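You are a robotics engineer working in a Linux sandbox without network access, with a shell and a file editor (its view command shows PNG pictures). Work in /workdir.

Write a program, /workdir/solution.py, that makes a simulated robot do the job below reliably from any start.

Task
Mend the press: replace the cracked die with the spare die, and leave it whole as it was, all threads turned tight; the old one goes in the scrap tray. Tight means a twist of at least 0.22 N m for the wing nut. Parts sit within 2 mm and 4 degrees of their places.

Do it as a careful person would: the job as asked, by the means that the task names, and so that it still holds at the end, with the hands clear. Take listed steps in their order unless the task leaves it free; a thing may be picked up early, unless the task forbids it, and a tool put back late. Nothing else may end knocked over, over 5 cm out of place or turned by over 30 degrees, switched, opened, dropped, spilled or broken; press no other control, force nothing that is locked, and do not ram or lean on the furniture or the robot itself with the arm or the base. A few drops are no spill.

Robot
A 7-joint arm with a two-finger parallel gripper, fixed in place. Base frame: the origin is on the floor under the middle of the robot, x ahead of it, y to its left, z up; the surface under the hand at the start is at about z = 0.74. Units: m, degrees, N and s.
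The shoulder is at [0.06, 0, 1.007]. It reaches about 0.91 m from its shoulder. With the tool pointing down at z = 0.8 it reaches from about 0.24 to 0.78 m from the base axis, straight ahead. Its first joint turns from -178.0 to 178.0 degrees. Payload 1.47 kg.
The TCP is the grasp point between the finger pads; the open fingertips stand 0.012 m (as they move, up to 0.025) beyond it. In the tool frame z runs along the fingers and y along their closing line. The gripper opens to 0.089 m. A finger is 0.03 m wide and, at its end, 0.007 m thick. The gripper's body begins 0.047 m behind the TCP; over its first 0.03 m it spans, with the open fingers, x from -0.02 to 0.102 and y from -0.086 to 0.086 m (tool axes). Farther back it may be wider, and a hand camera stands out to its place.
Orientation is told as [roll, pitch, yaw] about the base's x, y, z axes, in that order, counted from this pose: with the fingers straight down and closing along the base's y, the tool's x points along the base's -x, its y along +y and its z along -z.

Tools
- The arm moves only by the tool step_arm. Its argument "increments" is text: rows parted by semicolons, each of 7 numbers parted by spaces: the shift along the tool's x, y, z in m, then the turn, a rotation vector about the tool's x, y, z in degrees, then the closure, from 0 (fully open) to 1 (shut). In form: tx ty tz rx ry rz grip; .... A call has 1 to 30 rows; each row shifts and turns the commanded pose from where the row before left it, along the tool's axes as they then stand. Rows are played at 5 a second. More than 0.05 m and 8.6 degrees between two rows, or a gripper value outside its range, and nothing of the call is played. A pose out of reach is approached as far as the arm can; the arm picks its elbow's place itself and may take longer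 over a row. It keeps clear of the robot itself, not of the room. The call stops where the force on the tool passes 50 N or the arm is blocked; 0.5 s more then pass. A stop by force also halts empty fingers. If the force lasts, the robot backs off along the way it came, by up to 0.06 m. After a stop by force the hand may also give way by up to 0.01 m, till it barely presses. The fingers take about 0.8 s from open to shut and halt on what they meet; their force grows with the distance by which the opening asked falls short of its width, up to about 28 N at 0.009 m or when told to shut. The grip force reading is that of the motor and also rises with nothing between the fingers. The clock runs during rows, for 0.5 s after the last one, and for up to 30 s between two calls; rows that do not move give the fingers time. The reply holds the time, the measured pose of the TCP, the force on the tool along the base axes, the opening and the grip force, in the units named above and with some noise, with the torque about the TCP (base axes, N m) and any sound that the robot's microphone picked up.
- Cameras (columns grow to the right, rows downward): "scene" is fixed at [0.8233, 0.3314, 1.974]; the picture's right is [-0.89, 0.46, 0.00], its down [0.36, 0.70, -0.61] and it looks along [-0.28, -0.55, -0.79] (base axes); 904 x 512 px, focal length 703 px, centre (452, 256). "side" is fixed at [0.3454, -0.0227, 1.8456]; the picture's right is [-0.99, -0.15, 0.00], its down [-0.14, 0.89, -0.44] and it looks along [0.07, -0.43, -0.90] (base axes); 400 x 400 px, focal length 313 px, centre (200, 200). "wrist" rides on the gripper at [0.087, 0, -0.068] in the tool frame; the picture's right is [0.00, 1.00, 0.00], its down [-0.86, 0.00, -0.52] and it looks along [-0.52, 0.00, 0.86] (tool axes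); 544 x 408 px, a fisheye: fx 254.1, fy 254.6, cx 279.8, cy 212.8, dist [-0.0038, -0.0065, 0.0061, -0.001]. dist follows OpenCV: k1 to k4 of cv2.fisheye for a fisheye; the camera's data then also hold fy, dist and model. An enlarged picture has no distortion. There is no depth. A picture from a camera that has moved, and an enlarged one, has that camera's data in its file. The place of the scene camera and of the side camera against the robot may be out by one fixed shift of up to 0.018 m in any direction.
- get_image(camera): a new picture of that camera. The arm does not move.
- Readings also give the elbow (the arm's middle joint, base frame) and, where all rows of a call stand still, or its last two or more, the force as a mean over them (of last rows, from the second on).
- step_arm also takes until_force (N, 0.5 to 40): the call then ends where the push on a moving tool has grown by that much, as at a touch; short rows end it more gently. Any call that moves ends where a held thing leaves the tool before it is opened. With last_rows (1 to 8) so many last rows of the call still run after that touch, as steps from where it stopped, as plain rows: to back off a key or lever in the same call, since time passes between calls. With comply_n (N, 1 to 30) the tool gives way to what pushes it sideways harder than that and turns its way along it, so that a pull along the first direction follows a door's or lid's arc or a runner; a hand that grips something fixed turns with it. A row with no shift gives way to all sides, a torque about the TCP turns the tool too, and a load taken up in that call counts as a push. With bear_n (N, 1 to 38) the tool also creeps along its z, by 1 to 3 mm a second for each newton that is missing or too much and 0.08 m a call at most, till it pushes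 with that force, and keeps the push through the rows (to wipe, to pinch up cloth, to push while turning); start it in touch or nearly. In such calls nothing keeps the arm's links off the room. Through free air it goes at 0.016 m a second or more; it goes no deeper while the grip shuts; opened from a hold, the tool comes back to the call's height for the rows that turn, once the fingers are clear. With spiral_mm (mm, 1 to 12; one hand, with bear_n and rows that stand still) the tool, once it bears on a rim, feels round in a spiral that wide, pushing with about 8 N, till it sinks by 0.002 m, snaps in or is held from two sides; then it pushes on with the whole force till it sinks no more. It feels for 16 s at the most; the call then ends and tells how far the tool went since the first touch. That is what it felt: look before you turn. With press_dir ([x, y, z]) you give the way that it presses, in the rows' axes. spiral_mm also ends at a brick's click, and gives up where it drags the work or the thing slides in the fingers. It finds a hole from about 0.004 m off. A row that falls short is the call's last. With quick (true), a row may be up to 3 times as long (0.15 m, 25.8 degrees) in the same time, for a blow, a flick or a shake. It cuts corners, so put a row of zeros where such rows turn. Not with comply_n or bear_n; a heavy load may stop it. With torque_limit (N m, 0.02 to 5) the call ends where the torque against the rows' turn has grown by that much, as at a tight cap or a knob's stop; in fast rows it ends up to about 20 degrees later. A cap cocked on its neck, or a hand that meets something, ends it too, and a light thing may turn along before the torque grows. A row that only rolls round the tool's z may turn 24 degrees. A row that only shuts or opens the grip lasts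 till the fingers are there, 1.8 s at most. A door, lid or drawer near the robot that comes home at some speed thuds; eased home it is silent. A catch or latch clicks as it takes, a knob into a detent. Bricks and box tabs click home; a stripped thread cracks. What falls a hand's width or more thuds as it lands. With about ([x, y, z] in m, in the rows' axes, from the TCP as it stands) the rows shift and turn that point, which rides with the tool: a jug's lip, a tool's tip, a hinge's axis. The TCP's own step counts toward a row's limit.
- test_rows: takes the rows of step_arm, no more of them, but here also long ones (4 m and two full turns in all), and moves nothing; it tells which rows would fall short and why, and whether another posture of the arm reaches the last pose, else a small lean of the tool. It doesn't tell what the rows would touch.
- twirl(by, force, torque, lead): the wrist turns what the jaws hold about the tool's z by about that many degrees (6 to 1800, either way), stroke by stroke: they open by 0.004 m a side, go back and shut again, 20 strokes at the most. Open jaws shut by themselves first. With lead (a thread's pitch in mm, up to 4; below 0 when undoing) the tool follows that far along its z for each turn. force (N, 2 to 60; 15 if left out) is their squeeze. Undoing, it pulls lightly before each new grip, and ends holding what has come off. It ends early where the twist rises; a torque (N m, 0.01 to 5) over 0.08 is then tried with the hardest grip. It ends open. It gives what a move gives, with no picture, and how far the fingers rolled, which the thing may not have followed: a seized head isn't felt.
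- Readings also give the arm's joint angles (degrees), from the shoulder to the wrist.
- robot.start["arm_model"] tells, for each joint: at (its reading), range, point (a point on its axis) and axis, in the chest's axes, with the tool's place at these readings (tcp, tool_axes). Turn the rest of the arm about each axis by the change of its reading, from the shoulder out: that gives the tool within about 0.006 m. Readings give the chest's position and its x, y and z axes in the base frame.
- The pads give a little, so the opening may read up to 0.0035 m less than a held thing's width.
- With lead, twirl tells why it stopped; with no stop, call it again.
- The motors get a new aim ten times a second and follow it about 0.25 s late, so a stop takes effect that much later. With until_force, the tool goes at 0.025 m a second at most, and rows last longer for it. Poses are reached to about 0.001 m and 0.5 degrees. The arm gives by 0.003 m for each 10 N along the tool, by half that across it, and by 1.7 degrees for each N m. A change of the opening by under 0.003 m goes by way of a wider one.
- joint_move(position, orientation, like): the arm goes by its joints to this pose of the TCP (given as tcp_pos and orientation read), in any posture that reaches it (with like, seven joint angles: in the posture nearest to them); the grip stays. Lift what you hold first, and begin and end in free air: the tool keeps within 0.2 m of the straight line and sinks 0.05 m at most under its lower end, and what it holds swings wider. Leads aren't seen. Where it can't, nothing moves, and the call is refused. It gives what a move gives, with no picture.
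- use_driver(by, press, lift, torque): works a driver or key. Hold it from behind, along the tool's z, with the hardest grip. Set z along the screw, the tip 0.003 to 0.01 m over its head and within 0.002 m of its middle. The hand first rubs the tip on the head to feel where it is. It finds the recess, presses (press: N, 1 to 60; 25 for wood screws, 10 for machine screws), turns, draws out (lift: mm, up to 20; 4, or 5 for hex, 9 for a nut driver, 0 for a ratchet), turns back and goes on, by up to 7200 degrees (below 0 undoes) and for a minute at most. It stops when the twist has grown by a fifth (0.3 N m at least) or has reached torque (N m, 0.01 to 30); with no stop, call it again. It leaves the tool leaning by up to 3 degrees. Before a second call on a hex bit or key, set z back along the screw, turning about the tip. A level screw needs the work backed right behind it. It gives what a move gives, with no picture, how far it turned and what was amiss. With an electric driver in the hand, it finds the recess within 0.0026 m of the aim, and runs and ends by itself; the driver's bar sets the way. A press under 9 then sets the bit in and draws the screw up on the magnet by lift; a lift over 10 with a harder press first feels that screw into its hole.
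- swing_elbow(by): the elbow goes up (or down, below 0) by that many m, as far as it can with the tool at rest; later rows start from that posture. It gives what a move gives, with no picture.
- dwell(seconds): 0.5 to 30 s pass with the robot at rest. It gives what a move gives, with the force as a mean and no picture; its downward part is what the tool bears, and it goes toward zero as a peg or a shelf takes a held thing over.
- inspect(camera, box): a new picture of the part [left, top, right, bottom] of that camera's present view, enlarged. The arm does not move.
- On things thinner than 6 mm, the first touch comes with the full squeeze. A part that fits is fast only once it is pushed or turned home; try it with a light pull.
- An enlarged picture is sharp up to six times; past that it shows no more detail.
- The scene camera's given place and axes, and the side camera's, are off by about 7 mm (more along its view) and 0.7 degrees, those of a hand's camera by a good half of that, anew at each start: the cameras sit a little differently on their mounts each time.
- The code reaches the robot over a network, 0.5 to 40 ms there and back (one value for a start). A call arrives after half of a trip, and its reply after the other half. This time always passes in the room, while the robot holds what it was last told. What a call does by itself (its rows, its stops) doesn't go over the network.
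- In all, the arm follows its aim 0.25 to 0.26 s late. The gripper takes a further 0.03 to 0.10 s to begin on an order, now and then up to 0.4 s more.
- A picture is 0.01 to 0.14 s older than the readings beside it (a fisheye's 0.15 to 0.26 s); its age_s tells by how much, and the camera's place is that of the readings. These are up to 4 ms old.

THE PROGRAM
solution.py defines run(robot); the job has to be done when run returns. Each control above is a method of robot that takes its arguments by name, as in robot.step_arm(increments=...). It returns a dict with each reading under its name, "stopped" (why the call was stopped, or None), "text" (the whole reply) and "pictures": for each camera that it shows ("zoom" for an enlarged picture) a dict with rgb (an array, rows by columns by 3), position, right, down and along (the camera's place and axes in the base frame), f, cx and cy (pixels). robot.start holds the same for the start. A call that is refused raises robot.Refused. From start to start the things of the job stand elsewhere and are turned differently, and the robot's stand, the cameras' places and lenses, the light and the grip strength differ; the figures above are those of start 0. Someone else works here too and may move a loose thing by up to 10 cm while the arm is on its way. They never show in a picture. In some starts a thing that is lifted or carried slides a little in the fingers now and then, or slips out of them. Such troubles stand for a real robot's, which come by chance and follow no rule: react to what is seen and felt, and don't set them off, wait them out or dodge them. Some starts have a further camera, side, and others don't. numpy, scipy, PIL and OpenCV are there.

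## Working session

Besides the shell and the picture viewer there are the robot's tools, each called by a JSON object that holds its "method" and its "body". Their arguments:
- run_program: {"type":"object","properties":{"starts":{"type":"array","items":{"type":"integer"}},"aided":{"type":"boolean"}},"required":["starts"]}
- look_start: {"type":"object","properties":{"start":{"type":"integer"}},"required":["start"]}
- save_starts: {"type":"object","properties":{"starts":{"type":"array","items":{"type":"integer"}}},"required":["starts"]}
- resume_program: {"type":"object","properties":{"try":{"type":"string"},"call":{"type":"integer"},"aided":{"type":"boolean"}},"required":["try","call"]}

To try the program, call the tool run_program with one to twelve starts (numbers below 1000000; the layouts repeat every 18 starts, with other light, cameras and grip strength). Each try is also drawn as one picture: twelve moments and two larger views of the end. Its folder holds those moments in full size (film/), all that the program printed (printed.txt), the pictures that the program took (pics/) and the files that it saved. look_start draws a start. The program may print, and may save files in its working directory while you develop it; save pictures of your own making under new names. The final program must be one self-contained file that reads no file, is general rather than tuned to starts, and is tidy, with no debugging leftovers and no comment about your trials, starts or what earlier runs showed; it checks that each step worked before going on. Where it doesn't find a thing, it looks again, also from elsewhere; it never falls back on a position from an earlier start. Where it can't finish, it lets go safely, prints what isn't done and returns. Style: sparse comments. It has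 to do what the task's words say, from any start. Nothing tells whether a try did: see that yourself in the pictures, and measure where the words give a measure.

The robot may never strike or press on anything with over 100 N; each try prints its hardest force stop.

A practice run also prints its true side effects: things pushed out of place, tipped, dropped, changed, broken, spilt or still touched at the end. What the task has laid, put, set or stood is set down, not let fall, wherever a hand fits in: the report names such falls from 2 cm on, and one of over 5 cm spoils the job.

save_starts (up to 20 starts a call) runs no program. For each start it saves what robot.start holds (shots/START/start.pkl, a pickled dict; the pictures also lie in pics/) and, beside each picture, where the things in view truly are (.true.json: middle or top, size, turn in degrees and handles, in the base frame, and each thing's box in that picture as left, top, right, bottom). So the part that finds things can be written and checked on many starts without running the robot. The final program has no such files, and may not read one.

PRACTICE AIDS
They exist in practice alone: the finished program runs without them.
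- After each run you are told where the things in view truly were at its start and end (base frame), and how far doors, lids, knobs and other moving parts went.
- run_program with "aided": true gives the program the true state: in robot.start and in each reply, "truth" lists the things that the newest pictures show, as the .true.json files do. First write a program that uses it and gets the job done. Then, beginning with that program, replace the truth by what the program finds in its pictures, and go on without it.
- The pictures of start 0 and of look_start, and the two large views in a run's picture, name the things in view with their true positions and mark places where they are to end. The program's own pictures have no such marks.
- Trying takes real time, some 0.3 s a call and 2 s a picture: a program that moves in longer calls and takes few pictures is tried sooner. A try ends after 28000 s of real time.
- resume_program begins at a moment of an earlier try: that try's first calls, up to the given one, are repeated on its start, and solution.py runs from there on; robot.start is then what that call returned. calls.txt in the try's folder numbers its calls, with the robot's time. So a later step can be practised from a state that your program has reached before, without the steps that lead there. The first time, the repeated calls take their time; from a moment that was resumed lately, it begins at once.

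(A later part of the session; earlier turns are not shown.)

```bash
cd /workdir; sed -n 1,300p dev/src/f_job.py
```

```text
# ---------------------------------------------------------------- handling

FINGER_ROOM, HEADROOM, FOREARM = 0.018, 0.018, 0.065
MOST_LEAN = 72


def hands(width):
    """The hand round a thing of this width, nearly closed and opened; with no width it stays closed."""
    return [hand_shape(round((width + room) / MM), True) for room in (0.004, FINGER_ROOM if width else 0.004)]


class Handler(Cell):
    """Picks things up and puts them down."""

    def __init__(self, robot):
        super().__init__(robot)
        self.width, self.bad_spots, self.bad_grips = 0, [], []

    def grasps(self, part):
        """Ways to grip the part where it is, as (cost, tool pose, width). The plain grip from above costs nothing."""
        R, found = part.pose[:3, :3], []
        for rank, (height, axis, width, depths) in enumerate(part.holds):
            if axis is None:
                first = R[:, 0] if abs(R[2, 2]) > 0.98 else unit(np.cross(R[:, 2], Z))
                lines = [spin(a * R[:, 2]) @ first for a in np.arange(0, 360, 7.5)]
            else:
                lines = [R @ axis, -R @ axis]
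                lines += [unit(level(line)) for line in lines if 0.05 < abs(line[2]) < 0.4]
            for line, tilt in product([line for line in lines if abs(line[2]) < 0.95], range(-70, 71, 10)):
                ahead = unit(np.cross(line, -Z))
                axes = np.array([ahead, line, np.cross(ahead, line)]).T @ spin(tilt * Y)
                lean, askew = angle(axes[:, 2], -Z), angle(axes[:, 2], -R[:, 2])
                # To stand the part up the hand leans in turn, which it can do less far toward its camera.
                unmet = max(askew - (70 if axes[:, 0] @ R[:, 2] > 0 else 42), 0)
                for (k, depth), side in product(enumerate(depths), (0, -1, 1)) if lean < MOST_LEAN else ():
                    pads = side * (PAD - min(depth, 6)) * MM * X + (tip_length(width * MM) - depth * MM) * Z
                    cost = (lean / 6) ** 2 + (askew / 6) ** 2 + 0.3 * unmet ** 2 + 30 * rank + 15 * k + 30 * abs(side)
                    found.append((cost, placed(apply(part.pose, height * MM * Z), axes, pads), width * MM))
        return sorted(found, key=lambda grasp: grasp[0])

    def hover(self, tool, part, T=None):
        """The tool pose drawn back until the fingertips are clear of the part."""
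        return tool @ pose((apply(inv(tool), part.skin(T))[:, 2].min() - 0.05) * Z)

    def bite(self, tool, width, part, T):
        """How much of the part lies between the pads; 0 if it is in the way of the hand."""
        if hands(width)[0].distance(apply(inv(tool), part.skin(T))).min() < 0:
            return 0
        return min(np.sum(part.shape.distance(pad) < 0) for pad in apply(inv(T) @ tool, pad_points(width)))

    def elbow_room(self, q, points):
        return norm(points[:, None] - self.arm.forearm(q)).min() - FOREARM

    def blind(self, points):
        """The share of the points that may be inside something unknown."""
        return np.mean(self.unseen(points) & (points[:, 2] < self.table + 0.28))

    def risk(self, tool, width, part, T):
        """What speaks against the hand being at this pose with the part at T; infinite if it cannot be there."""
        closed, opened = hands(width)
        skin, hover = apply(tool, np.vstack([closed.skin, opened.skin])), self.hover(tool, part, T)
        if angle(tool[:3, 2], -Z) > MOST_LEAN or skin[:, 2].min() < self.table + 1.2 * MM:
            return np.inf
        near = [other for other in self.known(part) if norm(level(other.centre() - tool[:3, 3])) < 0.4]
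        points = np.vstack([np.zeros((1, 3)), *[other.skin() for other in near]])
        room = np.minimum(*(hand.distance(apply(inv(tool), points)) for hand in (closed, opened)))
        if room.min() < 0.6 * MM or clearance(skin, [(other.shape, other.pose) for other in near]).min() < 0.6 * MM:
            return np.inf
        if part not in self.mounted and between_pads(apply(inv(tool), points), width).any():
            return np.inf
        bite, q = self.bite(tool, width, part, T) if width and not self.held else np.inf, self.arm.joints(tool)
        if bite < 2 or q is None or self.arm.joints(hover) is None:
            return np.inf
        elbow_room = self.elbow_room(q, points)
        if elbow_room < 0:
            return np.inf
        back, passed = hover[:3, 3] - tool[:3, 3], points if part is self.held else np.vstack([points, part.skin(T)])
        for way in (0 * Z, 0.15 * back, 0.4 * back, back, back + 0.05 * Z, back + 0.12 * Z):
            if opened.distance(apply(inv(tool), passed - way)).min() < 0:
                return np.inf
        if self.arm.above(hover, self.table + 0.33) is None:
            return np.inf
        tight = max(0, 3 - room[points[:, 2] > skin[:, 2].min()].min(initial=elbow_room / 2) / 0.005)
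        blind = self.blind(skin)
        failed = sum(alike(tool, bad, 0.03, 15) for bad in self.bad_grips)
        return (q[6] / 130) ** 2 + 3 * tight ** 2 + 8 * blind + 200 * blind ** 2 + 40 * failed + max(20 - bite, 0)

    def choose(self, part, grasps, places):
        """The best of the grasps with the best of the places, both sorted by cost, as (tool pose, width, place)."""
        risks, best, choice = {}, np.inf, None

        def risk(tool, width, T):
            key = (*np.round(tool[:3].ravel() * 200), width)
            if key not in risks:
                risks[key] = self.risk(tool, width, part, T)
            return risks[key]

        for cost, tool, width in grasps:
            if cost >= best or len(risks) > 6000:
                break
            cost += 0 if part is self.held else risk(tool, width, part.pose)
            for extra, place in places:
                if cost + extra >= best:
                    break
                total = cost + extra + risk(place @ inv(part.pose) @ tool, width, place)
                if total < best:
                    best, choice = total, (tool, width, place)
        return choice

    def any_grasp(self, part):
        return self.choose(part, self.grasps(part), [(0, part.pose)])

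    def take_hold(self, part):
        arm = self.arm
        arm.fingers(0)
        if arm.opening < 1.5 * MM or not -4 * MM < arm.opening - self.width < 2.2 * MM:
            arm.fingers(self.width + FINGER_ROOM)
            self.lose(part)
        self.held, self.in_hand, arm.hold = part, inv(arm.tool) @ part.pose, arm.opening

    def grip(self, part, places=None, plain=False):
        """Close the fingers on the part. Returns which of the places this grasp suits, if any."""
        arm = self.arm
        for _ in range(4):
            grasps = [grasp for grasp in self.grasps(part) if grasp[0] < 0.1 or not plain]
            suited = places and self.choose(part, grasps, places)
            choice = suited or self.choose(part, self.grasps(part) if places else grasps, [(0, part.pose)])
            if choice is None:
                self.hemmed_in = None if part in self.mounted else part
                self.lose(part)
            tool, self.width, place = choice
            arm.fingers(self.width + FINGER_ROOM)
            self.travel(self.hover(tool, part))
            before = part.pose
            self.confirm(part, STANDING if angle(before[:3, 2], Z) < 0.1 else LYING)
            if norm(part.centre() - part.centre(before)) < 0.004:
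                break
        tool = part.pose @ inv(before) @ tool
        self.travel(self.hover(tool, part))
        self.bad_grips.append(tool)
        if arm.feel(tool, 5, 0.005) and norm(arm.tool[:3, 3] - tool[:3, 3]) > 1.5 * MM:
            self.lose(part)
        arm.settle(tool, 0.7 * MM)
        self.take_hold(part)
        self.bad_grips.pop()
        if part is self.hemmed_in:
            self.hemmed_in = None
        contact = apply(self.in_hand, np.outer([hold[0] for hold in part.holds if hold[2] * MM == self.width], MM * Z))
        self.in_hand[1, 3] -= contact[0, 1]
        return place if suited else None

    def lift(self):
        arm, part = self.arm, self.held
        if arm.feel(shifted(arm.aim, (part.entry + 0.01) * Z), 14, 0.004):
            self.release()
            self.lose(part)
        if part in self.mounted:
            self.mounted.remove(part)

    def low_route(self, goal):
        """Tool poses that take the held part to a goal just clear of what lies between; None if there are none."""
        arm, load, routes = self.arm, np.vstack([hands(self.width)[0].skin, self.held.skin(self.in_hand)]), []
        for toward in (None, *(apply(self.stand.pose, y * Y) for y in (-0.14, 0.14))):
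            path = arm.path(goal, toward)
            points, steps = np.array([apply(T, load) for T in path]), np.arange(len(path))
            short = np.maximum((self.skyline(points) + HEADROOM - points[..., 2]).max(1), 0)
            rises = (short - 0.02 * np.maximum(np.abs(steps - steps[:, None]) - 1, 0)).max(1)
            exposure = np.sum(points[..., 2].min(1) + rises - self.table)
            routes.append((exposure, [shifted(T, rise * Z) for T, rise in zip(path, rises)]))
        things = np.vstack([part.skin() for part in self.known(self.held)])
        for _, path in sorted(routes, key=lambda pair: pair[0]):
            postures = [arm.joints(T) for T in path[::3]]
            if (all(q is not None and self.elbow_room(q, things) > 0 for q in postures)
                    and all(self.blind(apply(T, load)) < 0.1 for T in path)):
                return path
        return None

    def carry(self, place, gap):
        """Bring the held part to a height over a place, keeping it low."""
        goal = shifted(place, gap * Z) @ inv(self.in_hand)
        if not self.close_to(goal) and self.arm.joints(goal) is not None and (path := self.low_route(goal)):
            self.arm.follow(path)
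        self.travel(goal)

    def let_go(self):
        if self.held not in self.mounted:
            self.held.pose = self.arm.tool @ self.in_hand
        self.held = self.arm.hold = None
        self.arm.set_fingers(self.width + FINGER_ROOM)

    def release(self):
        arm, part = self.arm, self.held
        self.let_go()
        arm.play([arm.row()] * 2)
        arm.move(self.hover(arm.aim, part), 0.015, rest=1)

    def from_above(self, part, spot):
        """What speaks against taking the held part up again with the plain grip, if it stood at a spot."""
        height, _, width, depths = part.holds[0]
        T = part.resting(spot, np.eye(3))
        tcp = apply(T, (height - depths[0]) * MM * Z) + tip_length(width * MM) * Z
        return min(300, *(self.risk(pose(tcp, spin(yaw * Z) @ DOWN), width * MM, part, T) for yaw in range(0, 360, 60)))

    def parking(self, part):
        """Places for the held part, by cost. One that is held askew may be set down leaning, or on its side."""
        spots = [(40 + i / 2 + self.from_above(part, spot), spot) for i, spot in enumerate(self.free_spots(part, 12))]
        if part is self.cracked and self.tray not in self.missing:
            spots.append((0, apply(self.tray.pose, TRAY_FLOOR * Z)))
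        approach, places = self.in_hand[2, :3], []
        hand = apply(inv(self.in_hand), np.vstack([shape.skin for shape in hands(self.width)]))
        for lean in (0, 8, 16, 24, 32, 90, 120) if angle(approach, -Z) > 20 else (0,):
            R = spin(lean * unit(np.cross(approach, -Z)))
            short = max((part.shape.skin @ R[2]).min() - (hand @ R[2]).min() + 1.5 * MM, 0)
            for (cost, spot), yaw in product(spots, range(0, 360, 30)) if short < 0.017 else ():
                cost += 0.1 * lean ** 2 + 3 * short / MM + 20 * sum(norm(spot - bad) < 0.06 for bad in self.bad_spots)
                places.append((cost, part.resting(spot + short * Z, spin(yaw * Z) @ R)))
        return sorted(places, key=lambda pair: pair[0])

    def in_tray(self, p):
        return np.abs(apply(inv(self.tray.pose), p)).max() < 0.055

    def set_down(self):
        """Stand the held part on the table, or the cracked die in the tray."""
        arm, part = self.arm, self.held
        part.pose = arm.tool @ self.in_hand
        choice = self.choose(part, [(0, arm.tool, self.width)], self.parking(part))
        if choice is None:
            raise Trouble(f"there is no room for the {part.name}")
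        place, tray = choice[2], self.tray.pose
        self.carry(place, 0.05)
        if self.in_tray(part.centre(place)):
            self.confirm(self.tray)
            place = self.tray.pose @ inv(tray) @ place
            self.carry(place, 0.05)
        self.sight_held(self.look_at(part))
        spot = level(part.centre(place)) + part.skin(place)[:, 2].min() * Z
        if self.risk(place @ inv(self.in_hand), self.width, part, place) == np.inf:
            place = part.resting(spot, part.pose[:3, :3])
        tool = place @ inv(self.in_hand)
        arm.move(shifted(tool, (arm.aim[2, 3] - tool[2, 3]) * Z))
        touched = arm.feel(shifted(tool, 0.012 * Z), 3, 0.005) or arm.feel(shifted(tool, -0.014 * Z), 2.5)
        if not touched or arm.tool[2, 3] > tool[2, 3] + 0.015:
            self.bad_spots.append(spot)
            raise Trouble(f"the {part.name} cannot stand there")
        self.release()
        part.pose = upright(part.pose, self.table + TRAY_FLOOR * self.in_tray(spot) + part.foot)
        self.confirm(part)

    def ways_out(self, part):
        """Shifts along the table that bring a part further into the open, with the room that it has at their end."""
        others = self.others(part)
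        for way, length in product(range(0, 360, 15), (0.06, 0.13)):
            path = np.linspace(0 * X, length * spin(way * Z) @ X, 7)
            gaps = [min(0.08, clearance(part.skin() + by, others).min()) for by in path]
            end = self.on_table(part.centre() + path[-1])
            safe = self.unseen(end + grid(0.05, 0.01)).mean() < 0.2 and norm(level(end - self.arm.shoulder)) < 0.72
            if safe and min(gaps) > min(gaps[0], 0.003) - MM and gaps[-1] > gaps[0] + 0.015:
                yield path[-1], gaps[-1]

    def free_stroke(self, part, tool, shift):
        """Whether the closed hand meets nothing but the part along a shift."""
        things = np.vstack([other.skin() for other in self.known(part)])
        points = np.vstack([things - by for by in np.linspace(0 * X, shift, 14)])
        return hands(0)[0].distance(apply(inv(tool), points)).min() > 0

    def sweeps(self, part):
        """Ways to push a low-lying part into the open with the closed fingers, as (cost, tool pose, shift)."""
        skin, centre = part.skin(), part.centre()
        for shift, room in self.ways_out(part) if skin[:, 2].min() < self.table + 0.012 else ():
            along = unit(shift)
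            behind = level(centre) + (((skin - centre) @ along).min() - 0.004) * along + (skin[:, 2].min() + 0.011) * Z
            for yaw, tilt, aside in product(range(0, 360, 90), range(-40, 41, 20), (0, -0.008, 0.008)):
                R = spin((heading(along) + yaw) * Z) @ DOWN @ spin(tilt * Y)
                hand = hands(0)[0].skin @ R.T
                tips = hand[hand[:, 2] < hand[:, 2].min() + min(np.ptp(skin[:, 2]) - 0.009, 0.03)]
                front = level(tips.mean(0)) + ((tips - tips.mean(0)) @ along).max() * along + tips[:, 2].min() * Z
                tool = pose(behind - front + aside * np.cross(along, Z), R)
                cost = (tilt / 6) ** 2 + 10 * (yaw % 180 == 0) + (0.3 * norm(shift) + 3 * abs(aside) - room) / MM
                for by in np.linspace(0 * X, shift, 3):
                    cost += self.risk(shifted(tool, by), 0, part, shifted(part.pose, by)) / 3 if cost < np.inf else 0
                if cost < np.inf and self.free_stroke(part, tool, shift):
                    yield cost, tool, shift + 0.008 * along

    def sweep(self, part, tool, shift):
        arm = self.arm
        arm.fingers(0)
        self.travel(self.hover(tool, part))
        self.confirm(part, LYING)
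        if not arm.feel(tool, 4, 0.005):
            arm.feel(shifted(tool, shift), 6, 0.005)
        self.missing[part] = part.centre() + level(arm.tool[:3, 3] - tool[:3, 3])
        arm.move(self.hover(shifted(arm.aim, -0.04 * shift), part), 0.015)

    def insert(self, place, short=0.0):
        """Lower the held part onto the press, peck by peck, until it is within short of its seat."""
        arm, part = self.arm, self.held
        on_stand, gap = inv(self.stand.pose) @ place, part.entry
        self.carry(place, gap + 0.02)
        rings = [(r, 360 * k / n) for r, n in ((0, 2), (0.6, 4), (1.2, 6)) for k in range(n)]
```

```bash
cd /workdir; sed -n 301,600p dev/src/f_job.py
```

```text
        for i, (radius, way) in enumerate(rings):
            if i in (0, 1, 6):
                view = self.look_at(part, self.stand, margin=0)
                self.sight_held(view)
                self.sight(self.stand, view)
            place = shifted(self.stand.pose @ on_stand, radius * MM * spin(way * Z) @ unit(level(arm.tool[:3, 0])))
            tool = place @ inv(self.in_hand)
            if i == 0 and self.risk(shifted(tool, short * Z), self.width, part, place) == np.inf:
                raise Trouble(f"the {part.name} has slid in the fingers")
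            if i and norm(level(tool[:3, 3] - arm.aim[:3, 3])) > 0.004:
                gap = part.entry
                arm.move(shifted(arm.aim, 0.02 * Z))
            arm.move(shifted(tool, (arm.aim[2, 3] - tool[2, 3]) * Z), rest=1)
            ready = shifted(tool, (gap + 0.002) * Z)
            if arm.aim[2, 3] < ready[2, 3] + 0.002 or not arm.feel(ready, 3):
                arm.settle(ready)
                arm.feel(shifted(arm.aim, -(gap + 0.006) * Z), 3)
            gap = arm.tool[2, 3] - tool[2, 3]
            if gap < short + 0.0018:
                return
            arm.move(shifted(arm.aim, 0.002 * Z))
        raise Trouble(f"the {part.name} does not go in")


# ------------------------------------------------------------------ the job

SWING = 90  # how far the last joint goes either way in a stroke
TIGHT = 0.3


class Job(Handler):

    def __init__(self, robot):
        super().__init__(robot)
        self.scrapped = False
        self.loose = self.nuts[::-1]

    # Threads

    def height(self, nut):
        return nut.pose[2, 3] - self.seat(nut)[2, 3]

    def on_stud(self, nut, height):
        return pose(self.seat(nut)[:3, 3] + height * Z, spin(heading(nut.pose[:3, 0]) * Z))

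    def wrist_angle(self):
        return self.arm.reply["joint angles"][6]

    def turn(self, degrees, lead=PITCH, pace=22.5, **options):
        """Turn the held nut along its thread; positive tightens. Returns True if the twist stopped it."""
        arm, nut, count = self.arm, self.held, int(abs(degrees) / pace) + 1
        axis = self.in_hand if pace <= 8 else pose(R=DOWN)  # only a pure roll may go faster
        step = axis @ pose(-lead * degrees / 360 / count * Z, spin(-degrees / count * Z)) @ inv(axis)
        before = heading(arm.tool[:3, 0])
        stopped = arm.play([arm.row(step[:3, 3], rotvec(step[:3, :3]))] * count, **options)
        done = wrap(before - heading(arm.tool[:3, 0]) - degrees / 2) + degrees / 2
        nut.pose = nut.pose @ pose(-lead * done / 360 * Z, spin(-done * Z))
        return stopped

    def swing_back(self, way):
        """Let go of the wings and take them again half a turn further round."""
        arm, nut, known = self.arm, self.held, self.held.pose
        self.let_go()
        nut.pose = known
        arm.play([arm.row(), arm.row(-0.012 * Z), arm.row()] + [arm.row(turn=way * 22.5 * Z)] * 8)
        plain = [tool for cost, tool, _ in self.grasps(nut) if cost < 0.1]
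        tool = max(plain, key=lambda tool: tool[:3, 0] @ arm.aim[:3, 0])
        arm.play([arm.row()] + arm.line(tool, 0.007))
        self.take_hold(nut)

    def wind(self, degrees, **options):
        """Turn the held nut down by any angle, with new grips where the wrist runs out."""
        while degrees > 1:
            if SWING - self.wrist_angle() < min(degrees, 20):
                self.swing_back(-1)
            stroke = min(degrees, max(SWING - self.wrist_angle(), 20))
            if self.turn(stroke, **options):
                return
            degrees -= stroke

    def comes_up(self, undo=0):
        """Pull lightly on the held nut while undoing it by some degrees, and see whether the hand rises."""
        arm = self.arm
        low = arm.tool[2, 3]
        arm.move(shifted(arm.aim, (low + 0.0042 - arm.aim[2, 3]) * Z), rest=2)
        if arm.tool[2, 3] - low < 0.002 and undo > 0:
            self.turn(-undo, pace=12, torque_limit=0.2)
        if arm.tool[2, 3] - low > 0.0022:
            return True
        arm.move(shifted(arm.aim, (arm.tool[2, 3] - 0.0003 - arm.aim[2, 3]) * Z))
        return False

    def unscrew(self, nut):
        nut.pose = self.on_stud(nut, self.height(nut))
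        self.grip(nut, plain=True)
        for _ in range(20):
            stroke = max(SWING + self.wrist_angle(), 0)
            if nut in self.mounted and self.height(nut) < THREAD_START - 0.002:
                self.turn(-stroke)
            elif self.comes_up(stroke):
                return
            self.swing_back(1)
        raise Trouble(f"the {nut.name} does not come off")

    def start_thread(self, nut):
        """Turn the nut forward under a light push, until it holds."""
        arm = self.arm
        nut.pose = arm.tool @ self.in_hand
        for _ in range(3):
            nut.pose = self.on_stud(nut, THREAD_START)
            arm.move(shifted(arm.aim, -0.0015 * Z))
            self.turn(max(SWING - self.wrist_angle(), 60), pace=8, torque_limit=0.2)
            if not self.comes_up():
                return
            self.turn(-SWING - self.wrist_angle(), 0, 8, torque_limit=0.15)
            arm.feel(shifted(arm.aim, -0.009 * Z), 3)
        raise Trouble(f"the {nut.name} does not take the thread")

    def screw_on(self, nut):
        self.start_thread(nut)
        self.mounted.append(nut)
        self.swing_back(-1)
        self.wind(360 * self.height(nut) / PITCH - 30, torque_limit=0.2)
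        self.release()
        if self.height(nut) > 0.002:
            self.clear_away(nut)

    def twist(self):
        moments = []
        for _ in range(4):
            self.arm.rest()
            moments.append(self.arm.reply["moment"][2])
        return np.mean(moments)

    # Steps

    def clear_away(self, part):
        """Take a part from wherever it is and stand it on the table, or the cracked die in the tray."""
        if part is not self.held:
            off = inv(self.seat(part)) @ part.pose
            on_axis = norm(off[:2, 3]) < 0.003 and angle(off[:3, 2], Z) < 10
            if part in self.nuts and on_axis and -0.003 < off[2, 3] < 0.01:
                self.unscrew(part)
            else:
                self.grip(part)
            self.lift()
        self.set_down()
        self.scrapped |= part is self.cracked and self.in_tray(part.centre())

    def make_room(self, part):
        """Get at a part that could not be gripped: sweep it clear, or take away what stands next to it."""
        if self.any_grasp(part):
            return self.clear_away(part)
        if part is self.cracked and self.in_tray(part.centre()):
            self.scrapped, self.hemmed_in = True, None
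            return None
        if way := min(self.sweeps(part), key=lambda way: way[0], default=None):
            return self.sweep(part, *way[1:])
        gaps = {other: norm(level(other.centre() - part.centre())) - other.radius for other in self.parts[2:]
                if other not in (part, *self.mounted) and not self.in_tray(other.centre())}
        in_the_way = [other for other in sorted(gaps, key=gaps.get) if gaps[other] < 0.09] + self.mounted[-1:]
        if not in_the_way:
            self.lose(part)
        self.clear_away(in_the_way[0])

    def put_on(self, part):
        if part in self.nuts:
            seats = [(0, self.seat(part) @ pose(R=spin(yaw * Z))) for yaw in range(0, 360, 30)]
        else:
            seats = [(0 if i == 0 or part is self.spare else 10, T) for i, T in enumerate(part.turns(self.seat(part)))]
        place = self.grip(part, seats, plain=part in self.nuts)
        self.lift()
        if place is None:
            self.bad_spots.append(self.on_table(part.centre()))
            return self.set_down()
        if part in self.nuts:
            self.insert(place, THREAD_START)
            return self.screw_on(part)
        self.insert(place)
        self.release()
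        part.pose = upright(part.pose, place[2, 3])
        self.confirm(part)
        if norm(part.pose[:3, 3] - self.seat(part)[:3, 3]) > 0.003:
            self.lose(part)
        part.pose = pose(self.seat(part)[:3, 3], part.pose[:3, :3])
        self.mounted.append(part)

    def tighten(self, nut):
        """Draw a nut up a little. The bridge rocks on the barrel, so the nuts take turns until both are tight."""
        arm, idle = self.arm, self.twist()
        self.grip(nut, plain=True)
        self.loose.reverse()
        for _ in range(7):
            self.wind(4.5, pace=8)
            if arm.reply["moment"][2] - idle > TIGHT and self.twist() - idle > TIGHT:
                self.loose.remove(nut)
                break
        self.release()

    def next_step(self):
        """What is to be done now, as (method, part), or None at the end."""
        if self.held:
            return self.clear_away, self.held
        for part in self.parts:
            if part in self.missing:
                return self.find_press if part is self.stand else self.find, part
        if self.hemmed_in:
            return self.make_room, self.hemmed_in
        for part in self.parts[2:]:
            if part not in self.mounted and not (self.scrapped if part is self.cracked else self.stands(part)):
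                return self.clear_away, part
        if not self.scrapped:
            return self.clear_away, self.mounted[-1]
        for part in (self.spare, self.barrel, self.bridge, *self.nuts):
            if part not in self.mounted:
                return self.put_on, part
        return (self.tighten, self.loose[0]) if self.loose else None

    def recover(self):
        """Find out what is left in the fingers, and get clear of the work."""
        arm, part = self.arm, self.held
        arm.rest(1)
        if part and arm.opening < 1.5 * MM:
            if part in self.mounted:
                self.mounted.remove(part)
            self.missing[part] = (part.centre(arm.held_at @ self.in_hand) + part.centre(arm.tool @ self.in_hand)) / 2
            self.held = arm.hold = None
        elif part in self.mounted:
            self.release()
        elif part:
            arm.hold = arm.opening
        goal = shifted(arm.tool, 0.05 * (Z if self.held else -arm.tool[:3, 2]))
        if arm.joints(goal) is not None and arm.feel(goal, 14, 0.005) and self.held:
            self.release()
            self.missing[part] = part.centre()

    def work(self):
        patience = Counter()
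        while (step := self.next_step()) and patience[step] < 16:
            patience[step] += 1
            if not self.attempt(*step):
                patience[step] += 1
                any(self.attempt(self.recover) for _ in range(2))

    def attempt(self, step, *parts):
        try:
            step(*parts)
        except (Trouble, self.robot.Refused, ValueError) as trouble:
            print(f"Setback: {trouble}")
            return False
        return True

    def withdraw(self):
        arm, part = self.arm, self.held
        if part:
            arm.feel(shifted(arm.aim, (self.table - arm.aim[2, 3]) * Z), 3, 0.005)
            self.release()
        goal = arm.above(arm.aim, self.table + 0.36)
        if goal is not None:
            arm.move(goal)

    def left_undone(self):
        undone = [] if self.scrapped else ["the cracked die is not in the scrap tray"]
        undone += [f"the {part.name} is not on the press"
                   for part in (self.spare, self.barrel, self.bridge, *self.nuts) if part not in self.mounted]
        return undone + [f"the {nut.name} is not tight" for nut in self.loose if nut in self.mounted and self.scrapped]


def run(robot):
    job = Job(robot)
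    job.work()
    job.attempt(job.withdraw)
    undone = job.left_undone()
    print("Not done: " + "; ".join(undone) if undone else "The press is mended.")
```

```bash
cd /workdir; cat dev/src/d_arm.py; cat dev/src/b_hand.py | head -80
```

```text
# --------------------------------------------------------------------- arm

class Trouble(Exception):
    """A step did not work out."""


class Arm:
    FULL_OPENING = 0.0889
    GRAIN = np.repeat([0.0001, 0.01], 3)  # the arm rounds each row to this

    def __init__(self, robot):
        self.robot, self.model = robot, robot.start["arm_model"]
        self.chest = np.array(robot.start["chest position"])
        self.shoulder = self.chest + self.model["point"][1]
        self.read(robot.start)
        self.aim = self.held_at = self.tool
        self.hold = None  # the opening while the fingers hold something
        self.set_fingers(self.opening)
        self.wide = View(robot.start["pictures"]["wrist"], self.tool, self.opening)
        self.mount = self.nominal_mount = inv(self.tool) @ self.wide.camera

    def read(self, reply):
        self.reply, self.opening, self.stopped = reply, reply["opening"], (reply.get("stopped") or "").split(";")[0]
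        turn = Rotation.from_euler("xyz", reply["orientation"], degrees=True).as_matrix()
        self.tool = pose(reply["tcp_pos"], turn @ DOWN)

    def check_hold(self):
        if self.hold and self.opening < max(self.hold - 5 * MM, 1.5 * MM):
            raise Trouble("the part has slipped")
        self.held_at = self.tool

    def chain(self, q):
        """The tool pose at some joint angles, with the axis of each joint and a point on it."""
        model, link, axes, points = self.model, pose(self.chest), [], []
        for axis, point, turn in zip(np.array(model["axis"]), np.array(model["point"]), q - model["at"]):
            axes.append(link[:3, :3] @ axis)
            points.append(apply(link, point))
            link = link @ placed(point, spin(axis * turn), point)
        return link @ pose(model["tcp"], np.array(model["tool_axes"]).T), np.array(axes), np.array(points)

    def joints(self, goal):
        """Joint angles for a tool pose, with the elbow on top; None if the arm would be too stretched or folded."""
        way = heading(goal[:3, 3] - self.shoulder)
        q = np.array([way, 10, 0, 100, 0, 80, wrap(way - heading(goal[:3, 0]))])
        for _ in range(25):
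            tool, axes, points = self.chain(q)
            error = np.r_[goal[:3, 3] - tool[:3, 3], 0.3 * np.radians(rotvec(goal[:3, :3] @ tool[:3, :3].T))]
            if norm(error) < 0.5 * MM:
                q[6] = wrap(q[6])
                low, high = np.array(self.model["range"]).T
                return q if np.all((q > low + 6) & (q < high - 6)) and q[1] > -38 and 40 < q[3] < 157 else None
            rates = np.c_[np.cross(axes, tool[:3, 3] - points), 0.3 * axes].T * [1, 1, 0, 1, 1, 1, 1]
            q = q + np.clip(np.degrees(rates.T @ np.linalg.solve(rates @ rates.T + 1e-4 * np.eye(6), error)), -25, 25)
        return None

    def forearm(self, q):
        """Points along the forearm and the wrist."""
        elbow, _, wrist, flange = self.chain(q)[2][3:]
        return np.vstack([np.linspace(elbow, wrist, 12), np.linspace(wrist, flange, 5)])

    def above(self, T, height):
        """T raised to a height, and moved toward the shoulder or away from it as far as the reach demands."""
        T, out = shifted(T, max(height - T[2, 3], 0) * Z), unit(level(T[:3, 3] - self.shoulder))
        for by in sorted(np.arange(-20, 14) * 0.015, key=abs):
            goal = shifted(T, by * out)
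            if self.joints(goal) is not None:
                return goal
        return None

    def row(self, shift=(0, 0, 0), turn=(0, 0, 0)):
        return [*shift, *turn, self.closure]

    def play(self, rows, **options):
        """Play rows. Returns True if a touch or twist that was asked for ended them."""
        for first in range(0, len(rows), 30):
            batch, start = np.array(rows[first:first + 30]), self.aim
            batch[:, :6] = np.diff(np.rint(batch[:, :6].cumsum(0) / self.GRAIN), axis=0, prepend=0) * self.GRAIN
            text = "; ".join(" ".join(f"{value:.4f}" for value in row) for row in batch)
            self.read(self.robot.step_arm(increments=text, **options))
            for row in batch:
                self.aim = self.aim @ pose(row[:3], spin(row[3:6]))
            if self.stopped and "until_force" in options:
                way = unit(self.aim[:3, 3] - start[:3, 3])
                self.aim = shifted(self.aim, way * (way @ (self.tool[:3, 3] - self.aim[:3, 3])))
            elif self.stopped:
                self.aim = self.tool
            if self.stopped and (not options or "left" in self.stopped):
                self.aim = self.tool
                raise Trouble(self.stopped)
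            self.check_hold()
            if self.stopped:
                return True
        return False

    def line(self, goal, step=0.03, start=None):
        start = self.aim if start is None else start
        shift, R = goal[:3, 3] - start[:3, 3], start[:3, :3]
        turn = rotvec(R.T @ goal[:3, :3])
        count = int(max(norm(shift) / step, norm(turn) / 8)) + 1
        return [self.row((R @ spin(turn * i / count)).T @ shift / count, turn / count) for i in range(count)]

    def move(self, goal, step=0.03, rest=0):
        self.play(self.line(goal, step) + [self.row()] * rest)
        if not alike(self.tool, goal, 0.01, 4):
            self.aim = self.tool
            raise Trouble("the arm fell short of its aim")

    def path(self, goal, toward=None):
        """Poses on the way to a goal, straight or bent toward a point. The tool turns the way that the joints allow."""
        start, end = self.aim[:3, 3], goal[:3, 3]
        bend = 0 * X if toward is None else level(2 * toward - start - end)
        first, last = np.array(self.reply["joint angles"]), self.joints(goal)
        count = int(max((norm(end - start) + norm(bend)) / 0.025, norm(last - first) / 7)) + 2
        return [pose(start + t * (end - start) + t * (1 - t) * bend, self.chain(first + t * (last - first))[0][:3, :3])
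                for t in np.linspace(0, 1, count)]

    def follow(self, path):
        self.move(path[0])
        self.play([row for start, goal in zip(path, path[1:]) for row in self.line(goal, 0.045, start)])

    def feel(self, goal, force, step=0.002):
        """Move until the push has grown by force. Returns True on a touch."""
        return self.play(self.line(goal, step), until_force=force)

    def settle(self, goal, within=0.4 * MM):
        """Creep up on a pose by the readings, since a single move misses it by a little."""
        for _ in range(3):
            shift, turn = goal[:3, 3] - self.tool[:3, 3], rotvec(goal[:3, :3] @ self.tool[:3, :3].T)
            if norm(shift * [1, 1, 0.4]) < within and norm(turn) < within / MM:
                break
            self.move(pose(self.aim[:3, 3] + 0.5 * shift, spin(0.5 * turn) @ self.aim[:3, :3]), rest=1)

    def jump(self, goal):
        """Go through free air by the joints, which keeps the elbow on top."""
        orientation = Rotation.from_matrix(goal[:3, :3] @ DOWN).as_euler("xyz", degrees=True).tolist()
        like = self.joints(goal).tolist()
        try:
            self.read(self.robot.joint_move(position=goal[:3, 3].tolist(), orientation=orientation, like=like))
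        except self.robot.Refused:
            self.follow(self.path(goal))
            return self.move(goal)
        self.aim = self.tool if self.stopped else goal
        if self.stopped:
            raise Trouble(self.stopped)
        self.check_hold()

    def set_fingers(self, opening):
        self.closure = float(np.clip(1 - opening / self.FULL_OPENING, 0, 1))

    def fingers(self, opening):
        self.set_fingers(opening)
        self.play([self.row()] * 2)

    def rest(self, seconds=0.5):
        self.read(self.robot.dwell(seconds=seconds))

    def look(self, points=None):
        """A wrist picture; with points, enlarged so that they fill it."""
        if points is None:
            picture = self.robot.get_image(camera="wrist")["pictures"]["wrist"]
        else:
            size = self.wide.size
            pixels = np.clip(self.wide.project(points, self.tool @ self.mount), 0, size)
            half = np.clip(np.ptp(pixels, axis=0).max() / 2 + 4, 85, size.min() / 2 - 1)
            middle = np.clip((pixels.min(0) + pixels.max(0)) / 2, half, size - half)
            box = [int(value) for value in (*(middle - half), *(middle + half))]
            picture = self.robot.inspect(camera="wrist", box=box)["pictures"]["zoom"]
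        view = View(picture, opening=self.opening)
        view.tool = pose(self.tool[:3, 3], view.camera[:3, :3] @ self.nominal_mount[:3, :3].T)
        view.camera = view.tool @ self.mount
        return view

def tip_length(opening):
    """How far the fingertips stand beyond the TCP."""
    return np.interp(opening / MM, [15, 27, 44, 62, 75, 89], [24.4, 24.6, 23.5, 20.7, 17.2, 12]) * MM


@lru_cache(maxsize=None)
def hand_shape(opening_mm, whole=False):
    gap, tip, half = opening_mm / 2, tip_length(opening_mm * MM) / MM, PAD + (0.2 if whole else 1.5)
    shape = Shape().box((-30, 30), (-53, 53), (-100, -47), edges=0)
    for side in (np.eye(3), spin(180 * Z)):
        shape.box((-half, half), (gap, gap + 7.5), (tip - 50, tip), R=side, edges=0)
        shape.box((-16.5, 16.5), (gap, gap + 15), (tip - 50, tip - 15), R=side, edges=0)
        knuckle = [(gap, -82), (gap + 45, -82), (gap + 45, tip - 60), (gap + 20, tip - 35), (gap, tip - 35)]
        shape.prism(knuckle, -17, 17, side @ np.array([Y, Z, X]).T, edges=0)
    if whole:
        shape.box((0, 112), (-16, 16), (-130, -62), edges=0).box((-57, 0), (-20, 20), (-150, -82), edges=0)
        shape.lathe([(50, -260), (42, -150), (38, -65)])
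    return shape


def between_pads(points, width):
    return np.all(np.abs(points - (tip_length(width) - 0.025) * Z) < [0.016, width / 2 + 0.002, 0.0255], -1)


def pad_points(width):
    """Points just inside a thing of this width, in front of each of the two pads."""
    face = grid(0.0135, 0.0015)[:, [0, 2, 1]] * [1, 0, 0.7] + (tip_length(width) - 0.0105) * Z
    return np.array([face + side * (width / 2 - 0.0015) * Y for side in (-1, 1)])


class Part:
    """A thing of the job. Its origin lies on its axis, foot above its lowest point; it is yellowish from tan upward.

    holds lists (height of the contact, closing axis or None if it is round, width, depths of the fingertips).
    entry is how far it sinks into the press on the way to its seat. All are given in mm.
    """

    def __init__(self, name, shape, symmetry, holds=(), seat=(0, 0, 0), entry=0, tan=-np.inf):
        self.name, self.shape, self.symmetry, self.holds = name, shape, symmetry, holds
        self.seat, self.entry = pose(np.array(seat) * MM), entry * MM
        self.tan = shape.skin[shape.skin[:, 2] >= tan * MM]
        low, high = shape.skin.min(0), shape.skin.max(0)
        self.foot, self.middle = -low[2], (low + high) / 2
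        self.radius = norm(shape.skin - self.middle).max()
        self.pose = self.seat

    def centre(self, T=None):
        return apply(self.pose if T is None else T, self.middle)

    def skin(self, T=None):
        return apply(self.pose if T is None else T, self.shape.skin)

    def resting(self, p, R):
        """The pose with rotation R that has the part's middle over p and its lowest point level with p."""
        T = placed(p, R, self.middle)
        return shifted(T, (p[2] - self.skin(T)[:, 2].min()) * Z)

    def turns(self, T):
        """The poses in which the part looks just as in T."""
        return [T @ pose(R=spin(a * Z)) for a in np.arange(0, 360, self.symmetry or 15)]

    def like(self, T):
        """Of the poses that look like T, the one that is turned least from the last known."""
        turn = heading(T[:3, :3].T @ self.pose[:3, 0])
        return T @ pose(R=spin((turn - (wrap(turn, self.symmetry) if self.symmetry else 0)) * Z))

    def attitudes(self, tilts, step):
        for tilt in tilts:
            ways = np.linspace(0, 360, max(1, round(360 * np.sin(np.radians(tilt)) / step)), endpoint=False)
            for way, yaw in product(ways, np.arange(0, self.symmetry or 1, step)):
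                yield spin(tilt * spin(way * Z) @ X) @ spin(yaw * Z)
```

{"method": "run_program", "body": {"starts": [276,277,278,279,280,281,282,283,284,285], "aided": true}}

```text
start 276: the program ran to its end; ended at 1731 s after 814 calls; force stops 0; side effects: none; picture: runs/042_start276/film.png
truly, at the start (base frame, m): spare die middle [0.493, -0.294, 0.751], turned 43.0 degrees; brass barrel middle [0.368, -0.446, 0.862], turned -135.0 degrees; press bridge middle [0.368, -0.446, 0.936], turned -135.0 degrees; wing nut middle [0.41, -0.403, 0.929], turned -135.0 degrees; wing nut middle [0.325, -0.488, 0.929], turned -135.0 degrees; cracked die middle [0.368, -0.446, 0.815], turned -135.0 degrees; scrap tray top [0.208, -0.598, 0.744], turned -135.0 degrees
truly, at the end (base frame, m): spare die middle [0.493, -0.294, 0.751], turned 43.0 degrees; brass barrel middle [0.177, -0.925, 0.766], turned -48.0 degrees; press bridge middle [0.358, -0.196, 0.788], turned -90.0 degrees; wing nut middle [0.266, -0.342, 0.751], turned -33.0 degrees; wing nut middle [0.198, -0.386, 0.751], turned -60.0 degrees; cracked die middle [0.209, -0.598, 0.755], turned -90.0 degrees; scrap tray top [0.208, -0.598, 0.744], turned -135.0 degrees; scrap tray middle [0.208, -0.598, 0.755], turned -135.0 degrees; press stand middle [0.367, -0.445, 0.836], turned -135.0 degrees
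FAILED step 34 Abort('limit') 814 1725.4

start 277: the program ran to its end; ended at 735 s after 426 calls; force stops 0; side effects: none; picture: runs/042_start277/film.png
truly, at the start (base frame, m): spare die middle [0.442, 0.239, 0.751], turned -84.0 degrees; brass barrel middle [0.525, 0.045, 0.862], turned -90.0 degrees; press bridge middle [0.525, 0.045, 0.936], turned -90.0 degrees; wing nut middle [0.525, 0.105, 0.929], turned -90.0 degrees; wing nut middle [0.525, -0.015, 0.929], turned -90.0 degrees; scrap tray top [0.52, -0.175, 0.744], turned -90.0 degrees
truly, at the end (base frame, m): spare die middle [0.442, 0.239, 0.751], turned -84.0 degrees; brass barrel middle [0.655, 0.065, 0.784], turned 180.0 degrees; press bridge middle [0.705, -0.016, 0.788], turned -150.0 degrees; wing nut middle [0.565, 0.244, 0.751], turned -150.0 degrees; wing nut middle [0.534, 0.314, 0.751], turned 30.0 degrees; cracked die middle [0.523, -0.175, 0.755], turned 137.0 degrees; scrap tray top [0.522, -0.175, 0.744], turned -92.0 degrees; scrap tray middle [0.522, -0.175, 0.755], turned -92.0 degrees; press stand middle [0.524, 0.045, 0.836], turned -90.0 degrees
FAILED step 16 Abort('plan done') 426 735.0

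start 278: the program ran to its end; ended at 905 s after 485 calls; force stops 0; side effects: none; picture: runs/042_start278/film.png
truly, at the start (base frame, m): spare die middle [0.403, -0.351, 0.751], turned 33.0 degrees; brass barrel middle [0.332, -0.481, 0.862], turned -135.0 degrees; press bridge middle [0.332, -0.481, 0.936], turned -135.0 degrees; wing nut middle [0.375, -0.438, 0.929], turned -135.0 degrees; wing nut middle [0.29, -0.523, 0.929], turned -135.0 degrees; scrap tray top [0.173, -0.633, 0.744], turned -135.0 degrees
truly, at the end (base frame, m): spare die middle [0.403, -0.351, 0.751], turned 33.0 degrees; brass barrel middle [0.518, -0.326, 0.784], turned 166.0 degrees; press bridge middle [0.122, -0.43, 0.788], turned -150.0 degrees; wing nut middle [0.212, -0.371, 0.751], turned -60.0 degrees; wing nut middle [0.272, -0.321, 0.751], turned -60.0 degrees; cracked die middle [0.331, -0.481, 0.815], turned -135.0 degrees; scrap tray top [0.169, -0.637, 0.744], turned -139.0 degrees; press stand middle [0.332, -0.481, 0.836], turned -135.0 degrees; leaflet middle [0.675, -0.561, 0.873], turned -149.0 degrees
FAILED step 20 Abort('plan done') 485 904.6

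start 279: the program ran to its end; ended at 652 s after 352 calls; force stops 0; side effects: none; picture: runs/042_start279/film.png
truly, at the start (base frame, m): spare die middle [0.432, -0.158, 0.751], turned -45.0 degrees; brass barrel middle [0.403, -0.41, 0.862], turned -135.0 degrees; press bridge middle [0.403, -0.41, 0.936], turned -135.0 degrees; wing nut middle [0.445, -0.368, 0.929], turned -135.0 degrees; wing nut middle [0.361, -0.453, 0.929], turned -135.0 degrees; scrap tray top [0.244, -0.562, 0.744], turned -135.0 degrees; scrap tray middle [0.244, -0.562, 0.755], turned -135.0 degrees
truly, at the end (base frame, m): spare die middle [0.432, -0.158, 0.751], turned -45.0 degrees; brass barrel middle [0.402, -0.409, 0.862], turned -138.0 degrees; press bridge middle [0.203, -0.349, 0.788], turned -153.0 degrees; wing nut middle [0.303, -0.291, 0.751], turned -30.0 degrees; wing nut middle [0.543, -0.271, 0.751], turned -30.0 degrees; cracked die middle [0.402, -0.41, 0.815], turned -136.0 degrees; scrap tray top [0.244, -0.562, 0.744], turned -135.0 degrees; press stand middle [0.403, -0.41, 0.836], turned -135.0 degrees; scrap tray middle [0.244, -0.562, 0.755], turned -135.0 degrees
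FAILED step 13 Abort('plan done') 352 652.0

start 280: the program ran to its end; ended at 710 s after 349 calls; force stops 0; side effects: none; picture: runs/042_start280/film.png
truly, at the start (base frame, m): spare die middle [0.663, -0.32, 0.751], turned 6.0 degrees; brass barrel middle [0.474, -0.481, 0.862], turned -135.0 degrees; press bridge middle [0.474, -0.481, 0.936], turned -135.0 degrees; wing nut middle [0.516, -0.439, 0.929], turned -135.0 degrees; wing nut middle [0.431, -0.523, 0.929], turned -135.0 degrees; scrap tray top [0.315, -0.633, 0.744], turned -135.0 degrees; press stand middle [0.474, -0.481, 0.836], turned -135.0 degrees; scrap tray middle [0.315, -0.633, 0.755], turned -135.0 degrees
truly, at the end (base frame, m): spare die middle [0.663, -0.32, 0.751], turned 6.0 degrees; brass barrel middle [0.474, -0.481, 0.862], turned -135.0 degrees; press bridge middle [0.474, -0.481, 0.937], turned -134.0 degrees; wing nut middle [0.354, -0.37, 0.751], turned -31.0 degrees; wing nut middle [0.431, -0.523, 0.929], turned -135.0 degrees; cracked die middle [0.474, -0.481, 0.815], turned -135.0 degrees; scrap tray top [0.315, -0.633, 0.744], turned -135.0 degrees; press stand middle [0.474, -0.481, 0.836], turned -135.0 degrees; scrap tray middle [0.315, -0.633, 0.755], turned -135.0 degrees
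FAILED step 17 Abort('plan done') 349 710.2

start 281: the program ran to its end; ended at 367 s after 221 calls; force stops 0; side effects: none; picture: runs/042_start281/film.png
truly, at the start (base frame, m): spare die middle [0.534, -0.37, 0.751], turned 57.0 degrees; brass barrel middle [0.438, -0.516, 0.862], turned -135.0 degrees; press bridge middle [0.438, -0.516, 0.936], turned -135.0 degrees; wing nut middle [0.481, -0.474, 0.929], turned -135.0 degrees; wing nut middle [0.396, -0.559, 0.929], turned -135.0 degrees; scrap tray top [0.279, -0.668, 0.744], turned -135.0 degrees; press stand middle [0.438, -0.516, 0.836], turned -135.0 degrees
truly, at the end (base frame, m): spare die middle [0.166, -0.451, 0.751], turned -6.0 degrees; brass barrel middle [0.438, -0.516, 0.862], turned -135.0 degrees; press bridge middle [0.438, -0.516, 0.936], turned -135.0 degrees; wing nut middle [0.481, -0.474, 0.929], turned -135.0 degrees; wing nut middle [0.396, -0.559, 0.929], turned -135.0 degrees; scrap tray top [0.279, -0.668, 0.744], turned -135.0 degrees; scrap tray middle [0.279, -0.668, 0.755], turned -135.0 degrees; press stand middle [0.438, -0.516, 0.836], turned -135.0 degrees
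FAILED step 12 Abort('plan done') 221 366.0

start 282: the program ran to its end; ended at 1283 s after 637 calls; force stops 0; side effects: none; picture: runs/042_start282/film.png
truly, at the start (base frame, m): spare die middle [0.626, -0.361, 0.751], turned -174.0 degrees; brass barrel middle [0.403, -0.41, 0.862], turned -135.0 degrees; press bridge middle [0.403, -0.41, 0.936], turned -135.0 degrees; wing nut middle [0.445, -0.368, 0.929], turned -135.0 degrees; wing nut middle [0.361, -0.453, 0.929], turned -135.0 degrees; scrap tray top [0.244, -0.562, 0.744], turned -135.0 degrees; press stand middle [0.403, -0.41, 0.836], turned -135.0 degrees
truly, at the end (base frame, m): spare die middle [0.626, -0.361, 0.751], turned -174.0 degrees; brass barrel middle [0.403, -0.41, 0.862], turned -135.0 degrees; press bridge middle [0.403, -0.41, 0.936], turned -135.0 degrees; wing nut middle [0.263, -0.32, 0.751], turned -60.0 degrees; wing nut middle [0.39, -0.573, 0.751], turned -40.0 degrees; scrap tray top [0.244, -0.562, 0.744], turned -135.0 degrees; scrap tray middle [0.244, -0.562, 0.755], turned -135.0 degrees; press stand middle [0.402, -0.41, 0.836], turned -135.0 degrees
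FAILED step 30 Abort('plan done') 637 1264.0

start 283: the program ran to its end; ended at 2148 s after 1035 calls; force stops 0; side effects: press die old on the floor; press die old was dropped, not set down; picture: runs/042_start283/film.png
truly, at the start (base frame, m): spare die middle [0.582, -0.272, 0.751], turned -110.0 degrees; brass barrel middle [0.438, -0.375, 0.862], turned -135.0 degrees; press bridge middle [0.438, -0.375, 0.936], turned -135.0 degrees; wing nut middle [0.481, -0.332, 0.929], turned -135.0 degrees; wing nut middle [0.396, -0.417, 0.929], turned -135.0 degrees; scrap tray top [0.279, -0.527, 0.744], turned -135.0 degrees
truly, at the end (base frame, m): spare die middle [0.582, -0.272, 0.751], turned -110.0 degrees; brass barrel middle [0.318, -0.315, 0.784], turned -150.0 degrees; press bridge middle [0.538, -0.135, 0.788], turned -121.0 degrees; wing nut middle [0.328, -0.265, 0.751], turned 120.0 degrees; wing nut middle [0.268, -0.316, 0.751], turned -90.0 degrees; scrap tray top [0.279, -0.527, 0.744], turned -135.0 degrees
FAILED step 14 Abort('the cracked die was not found') 1035 2148.4

start 284: the program ran to its end; ended at 644 s after 368 calls; force stops 0; side effects: none; picture: runs/042_start284/film.png
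truly, at the start (base frame, m): spare die middle [0.517, -0.319, 0.751], turned 18.0 degrees; brass barrel middle [0.438, -0.446, 0.862], turned -135.0 degrees; press bridge middle [0.438, -0.446, 0.936], turned -135.0 degrees; wing nut middle [0.481, -0.403, 0.929], turned -135.0 degrees; wing nut middle [0.396, -0.488, 0.929], turned -135.0 degrees; scrap tray top [0.279, -0.598, 0.744], turned -135.0 degrees
truly, at the end (base frame, m): spare die middle [0.517, -0.319, 0.751], turned 18.0 degrees; brass barrel middle [0.248, -0.395, 0.784], turned -97.0 degrees; press bridge middle [0.449, -0.195, 0.788], turned -60.0 degrees; wing nut middle [0.32, -0.369, 0.749], turned -5.0 degrees; wing nut middle [0.38, -0.274, 0.751], turned -42.0 degrees; cracked die middle [0.438, -0.445, 0.815], turned -135.0 degrees; scrap tray top [0.279, -0.598, 0.744], turned -135.0 degrees; scrap tray middle [0.279, -0.598, 0.755], turned -135.0 degrees; press stand middle [0.438, -0.445, 0.836], turned -135.0 degrees
FAILED step 15 Abort('plan done') 368 643.6

start 285: the program ran to its end; ended at 806 s after 411 calls; force stops 0; side effects: none; picture: runs/042_start285/film.png
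truly, at the start (base frame, m): spare die middle [0.165, -0.377, 0.751], turned -139.0 degrees; brass barrel middle [0.368, -0.516, 0.862], turned -135.0 degrees; press bridge middle [0.368, -0.516, 0.936], turned -135.0 degrees; wing nut middle [0.41, -0.474, 0.929], turned -135.0 degrees; wing nut middle [0.325, -0.559, 0.929], turned -135.0 degrees; scrap tray top [0.208, -0.668, 0.744], turned -135.0 degrees; press stand middle [0.368, -0.516, 0.836], turned -135.0 degrees
truly, at the end (base frame, m): spare die middle [0.165, -0.377, 0.751], turned -139.0 degrees; brass barrel middle [0.367, -0.516, 0.862], turned -135.0 degrees; press bridge middle [0.521, -0.243, 0.788], turned 166.0 degrees; wing nut middle [0.283, -0.36, 0.751], turned -132.0 degrees; wing nut middle [0.498, -0.366, 0.751], turned -30.0 degrees; scrap tray top [0.21, -0.667, 0.744], turned -135.0 degrees; press stand middle [0.367, -0.516, 0.836], turned -135.0 degrees; leaflet middle [0.699, -0.552, 0.873], turned -145.0 degrees
FAILED step 16 Abort('plan done') 411 803.2
```

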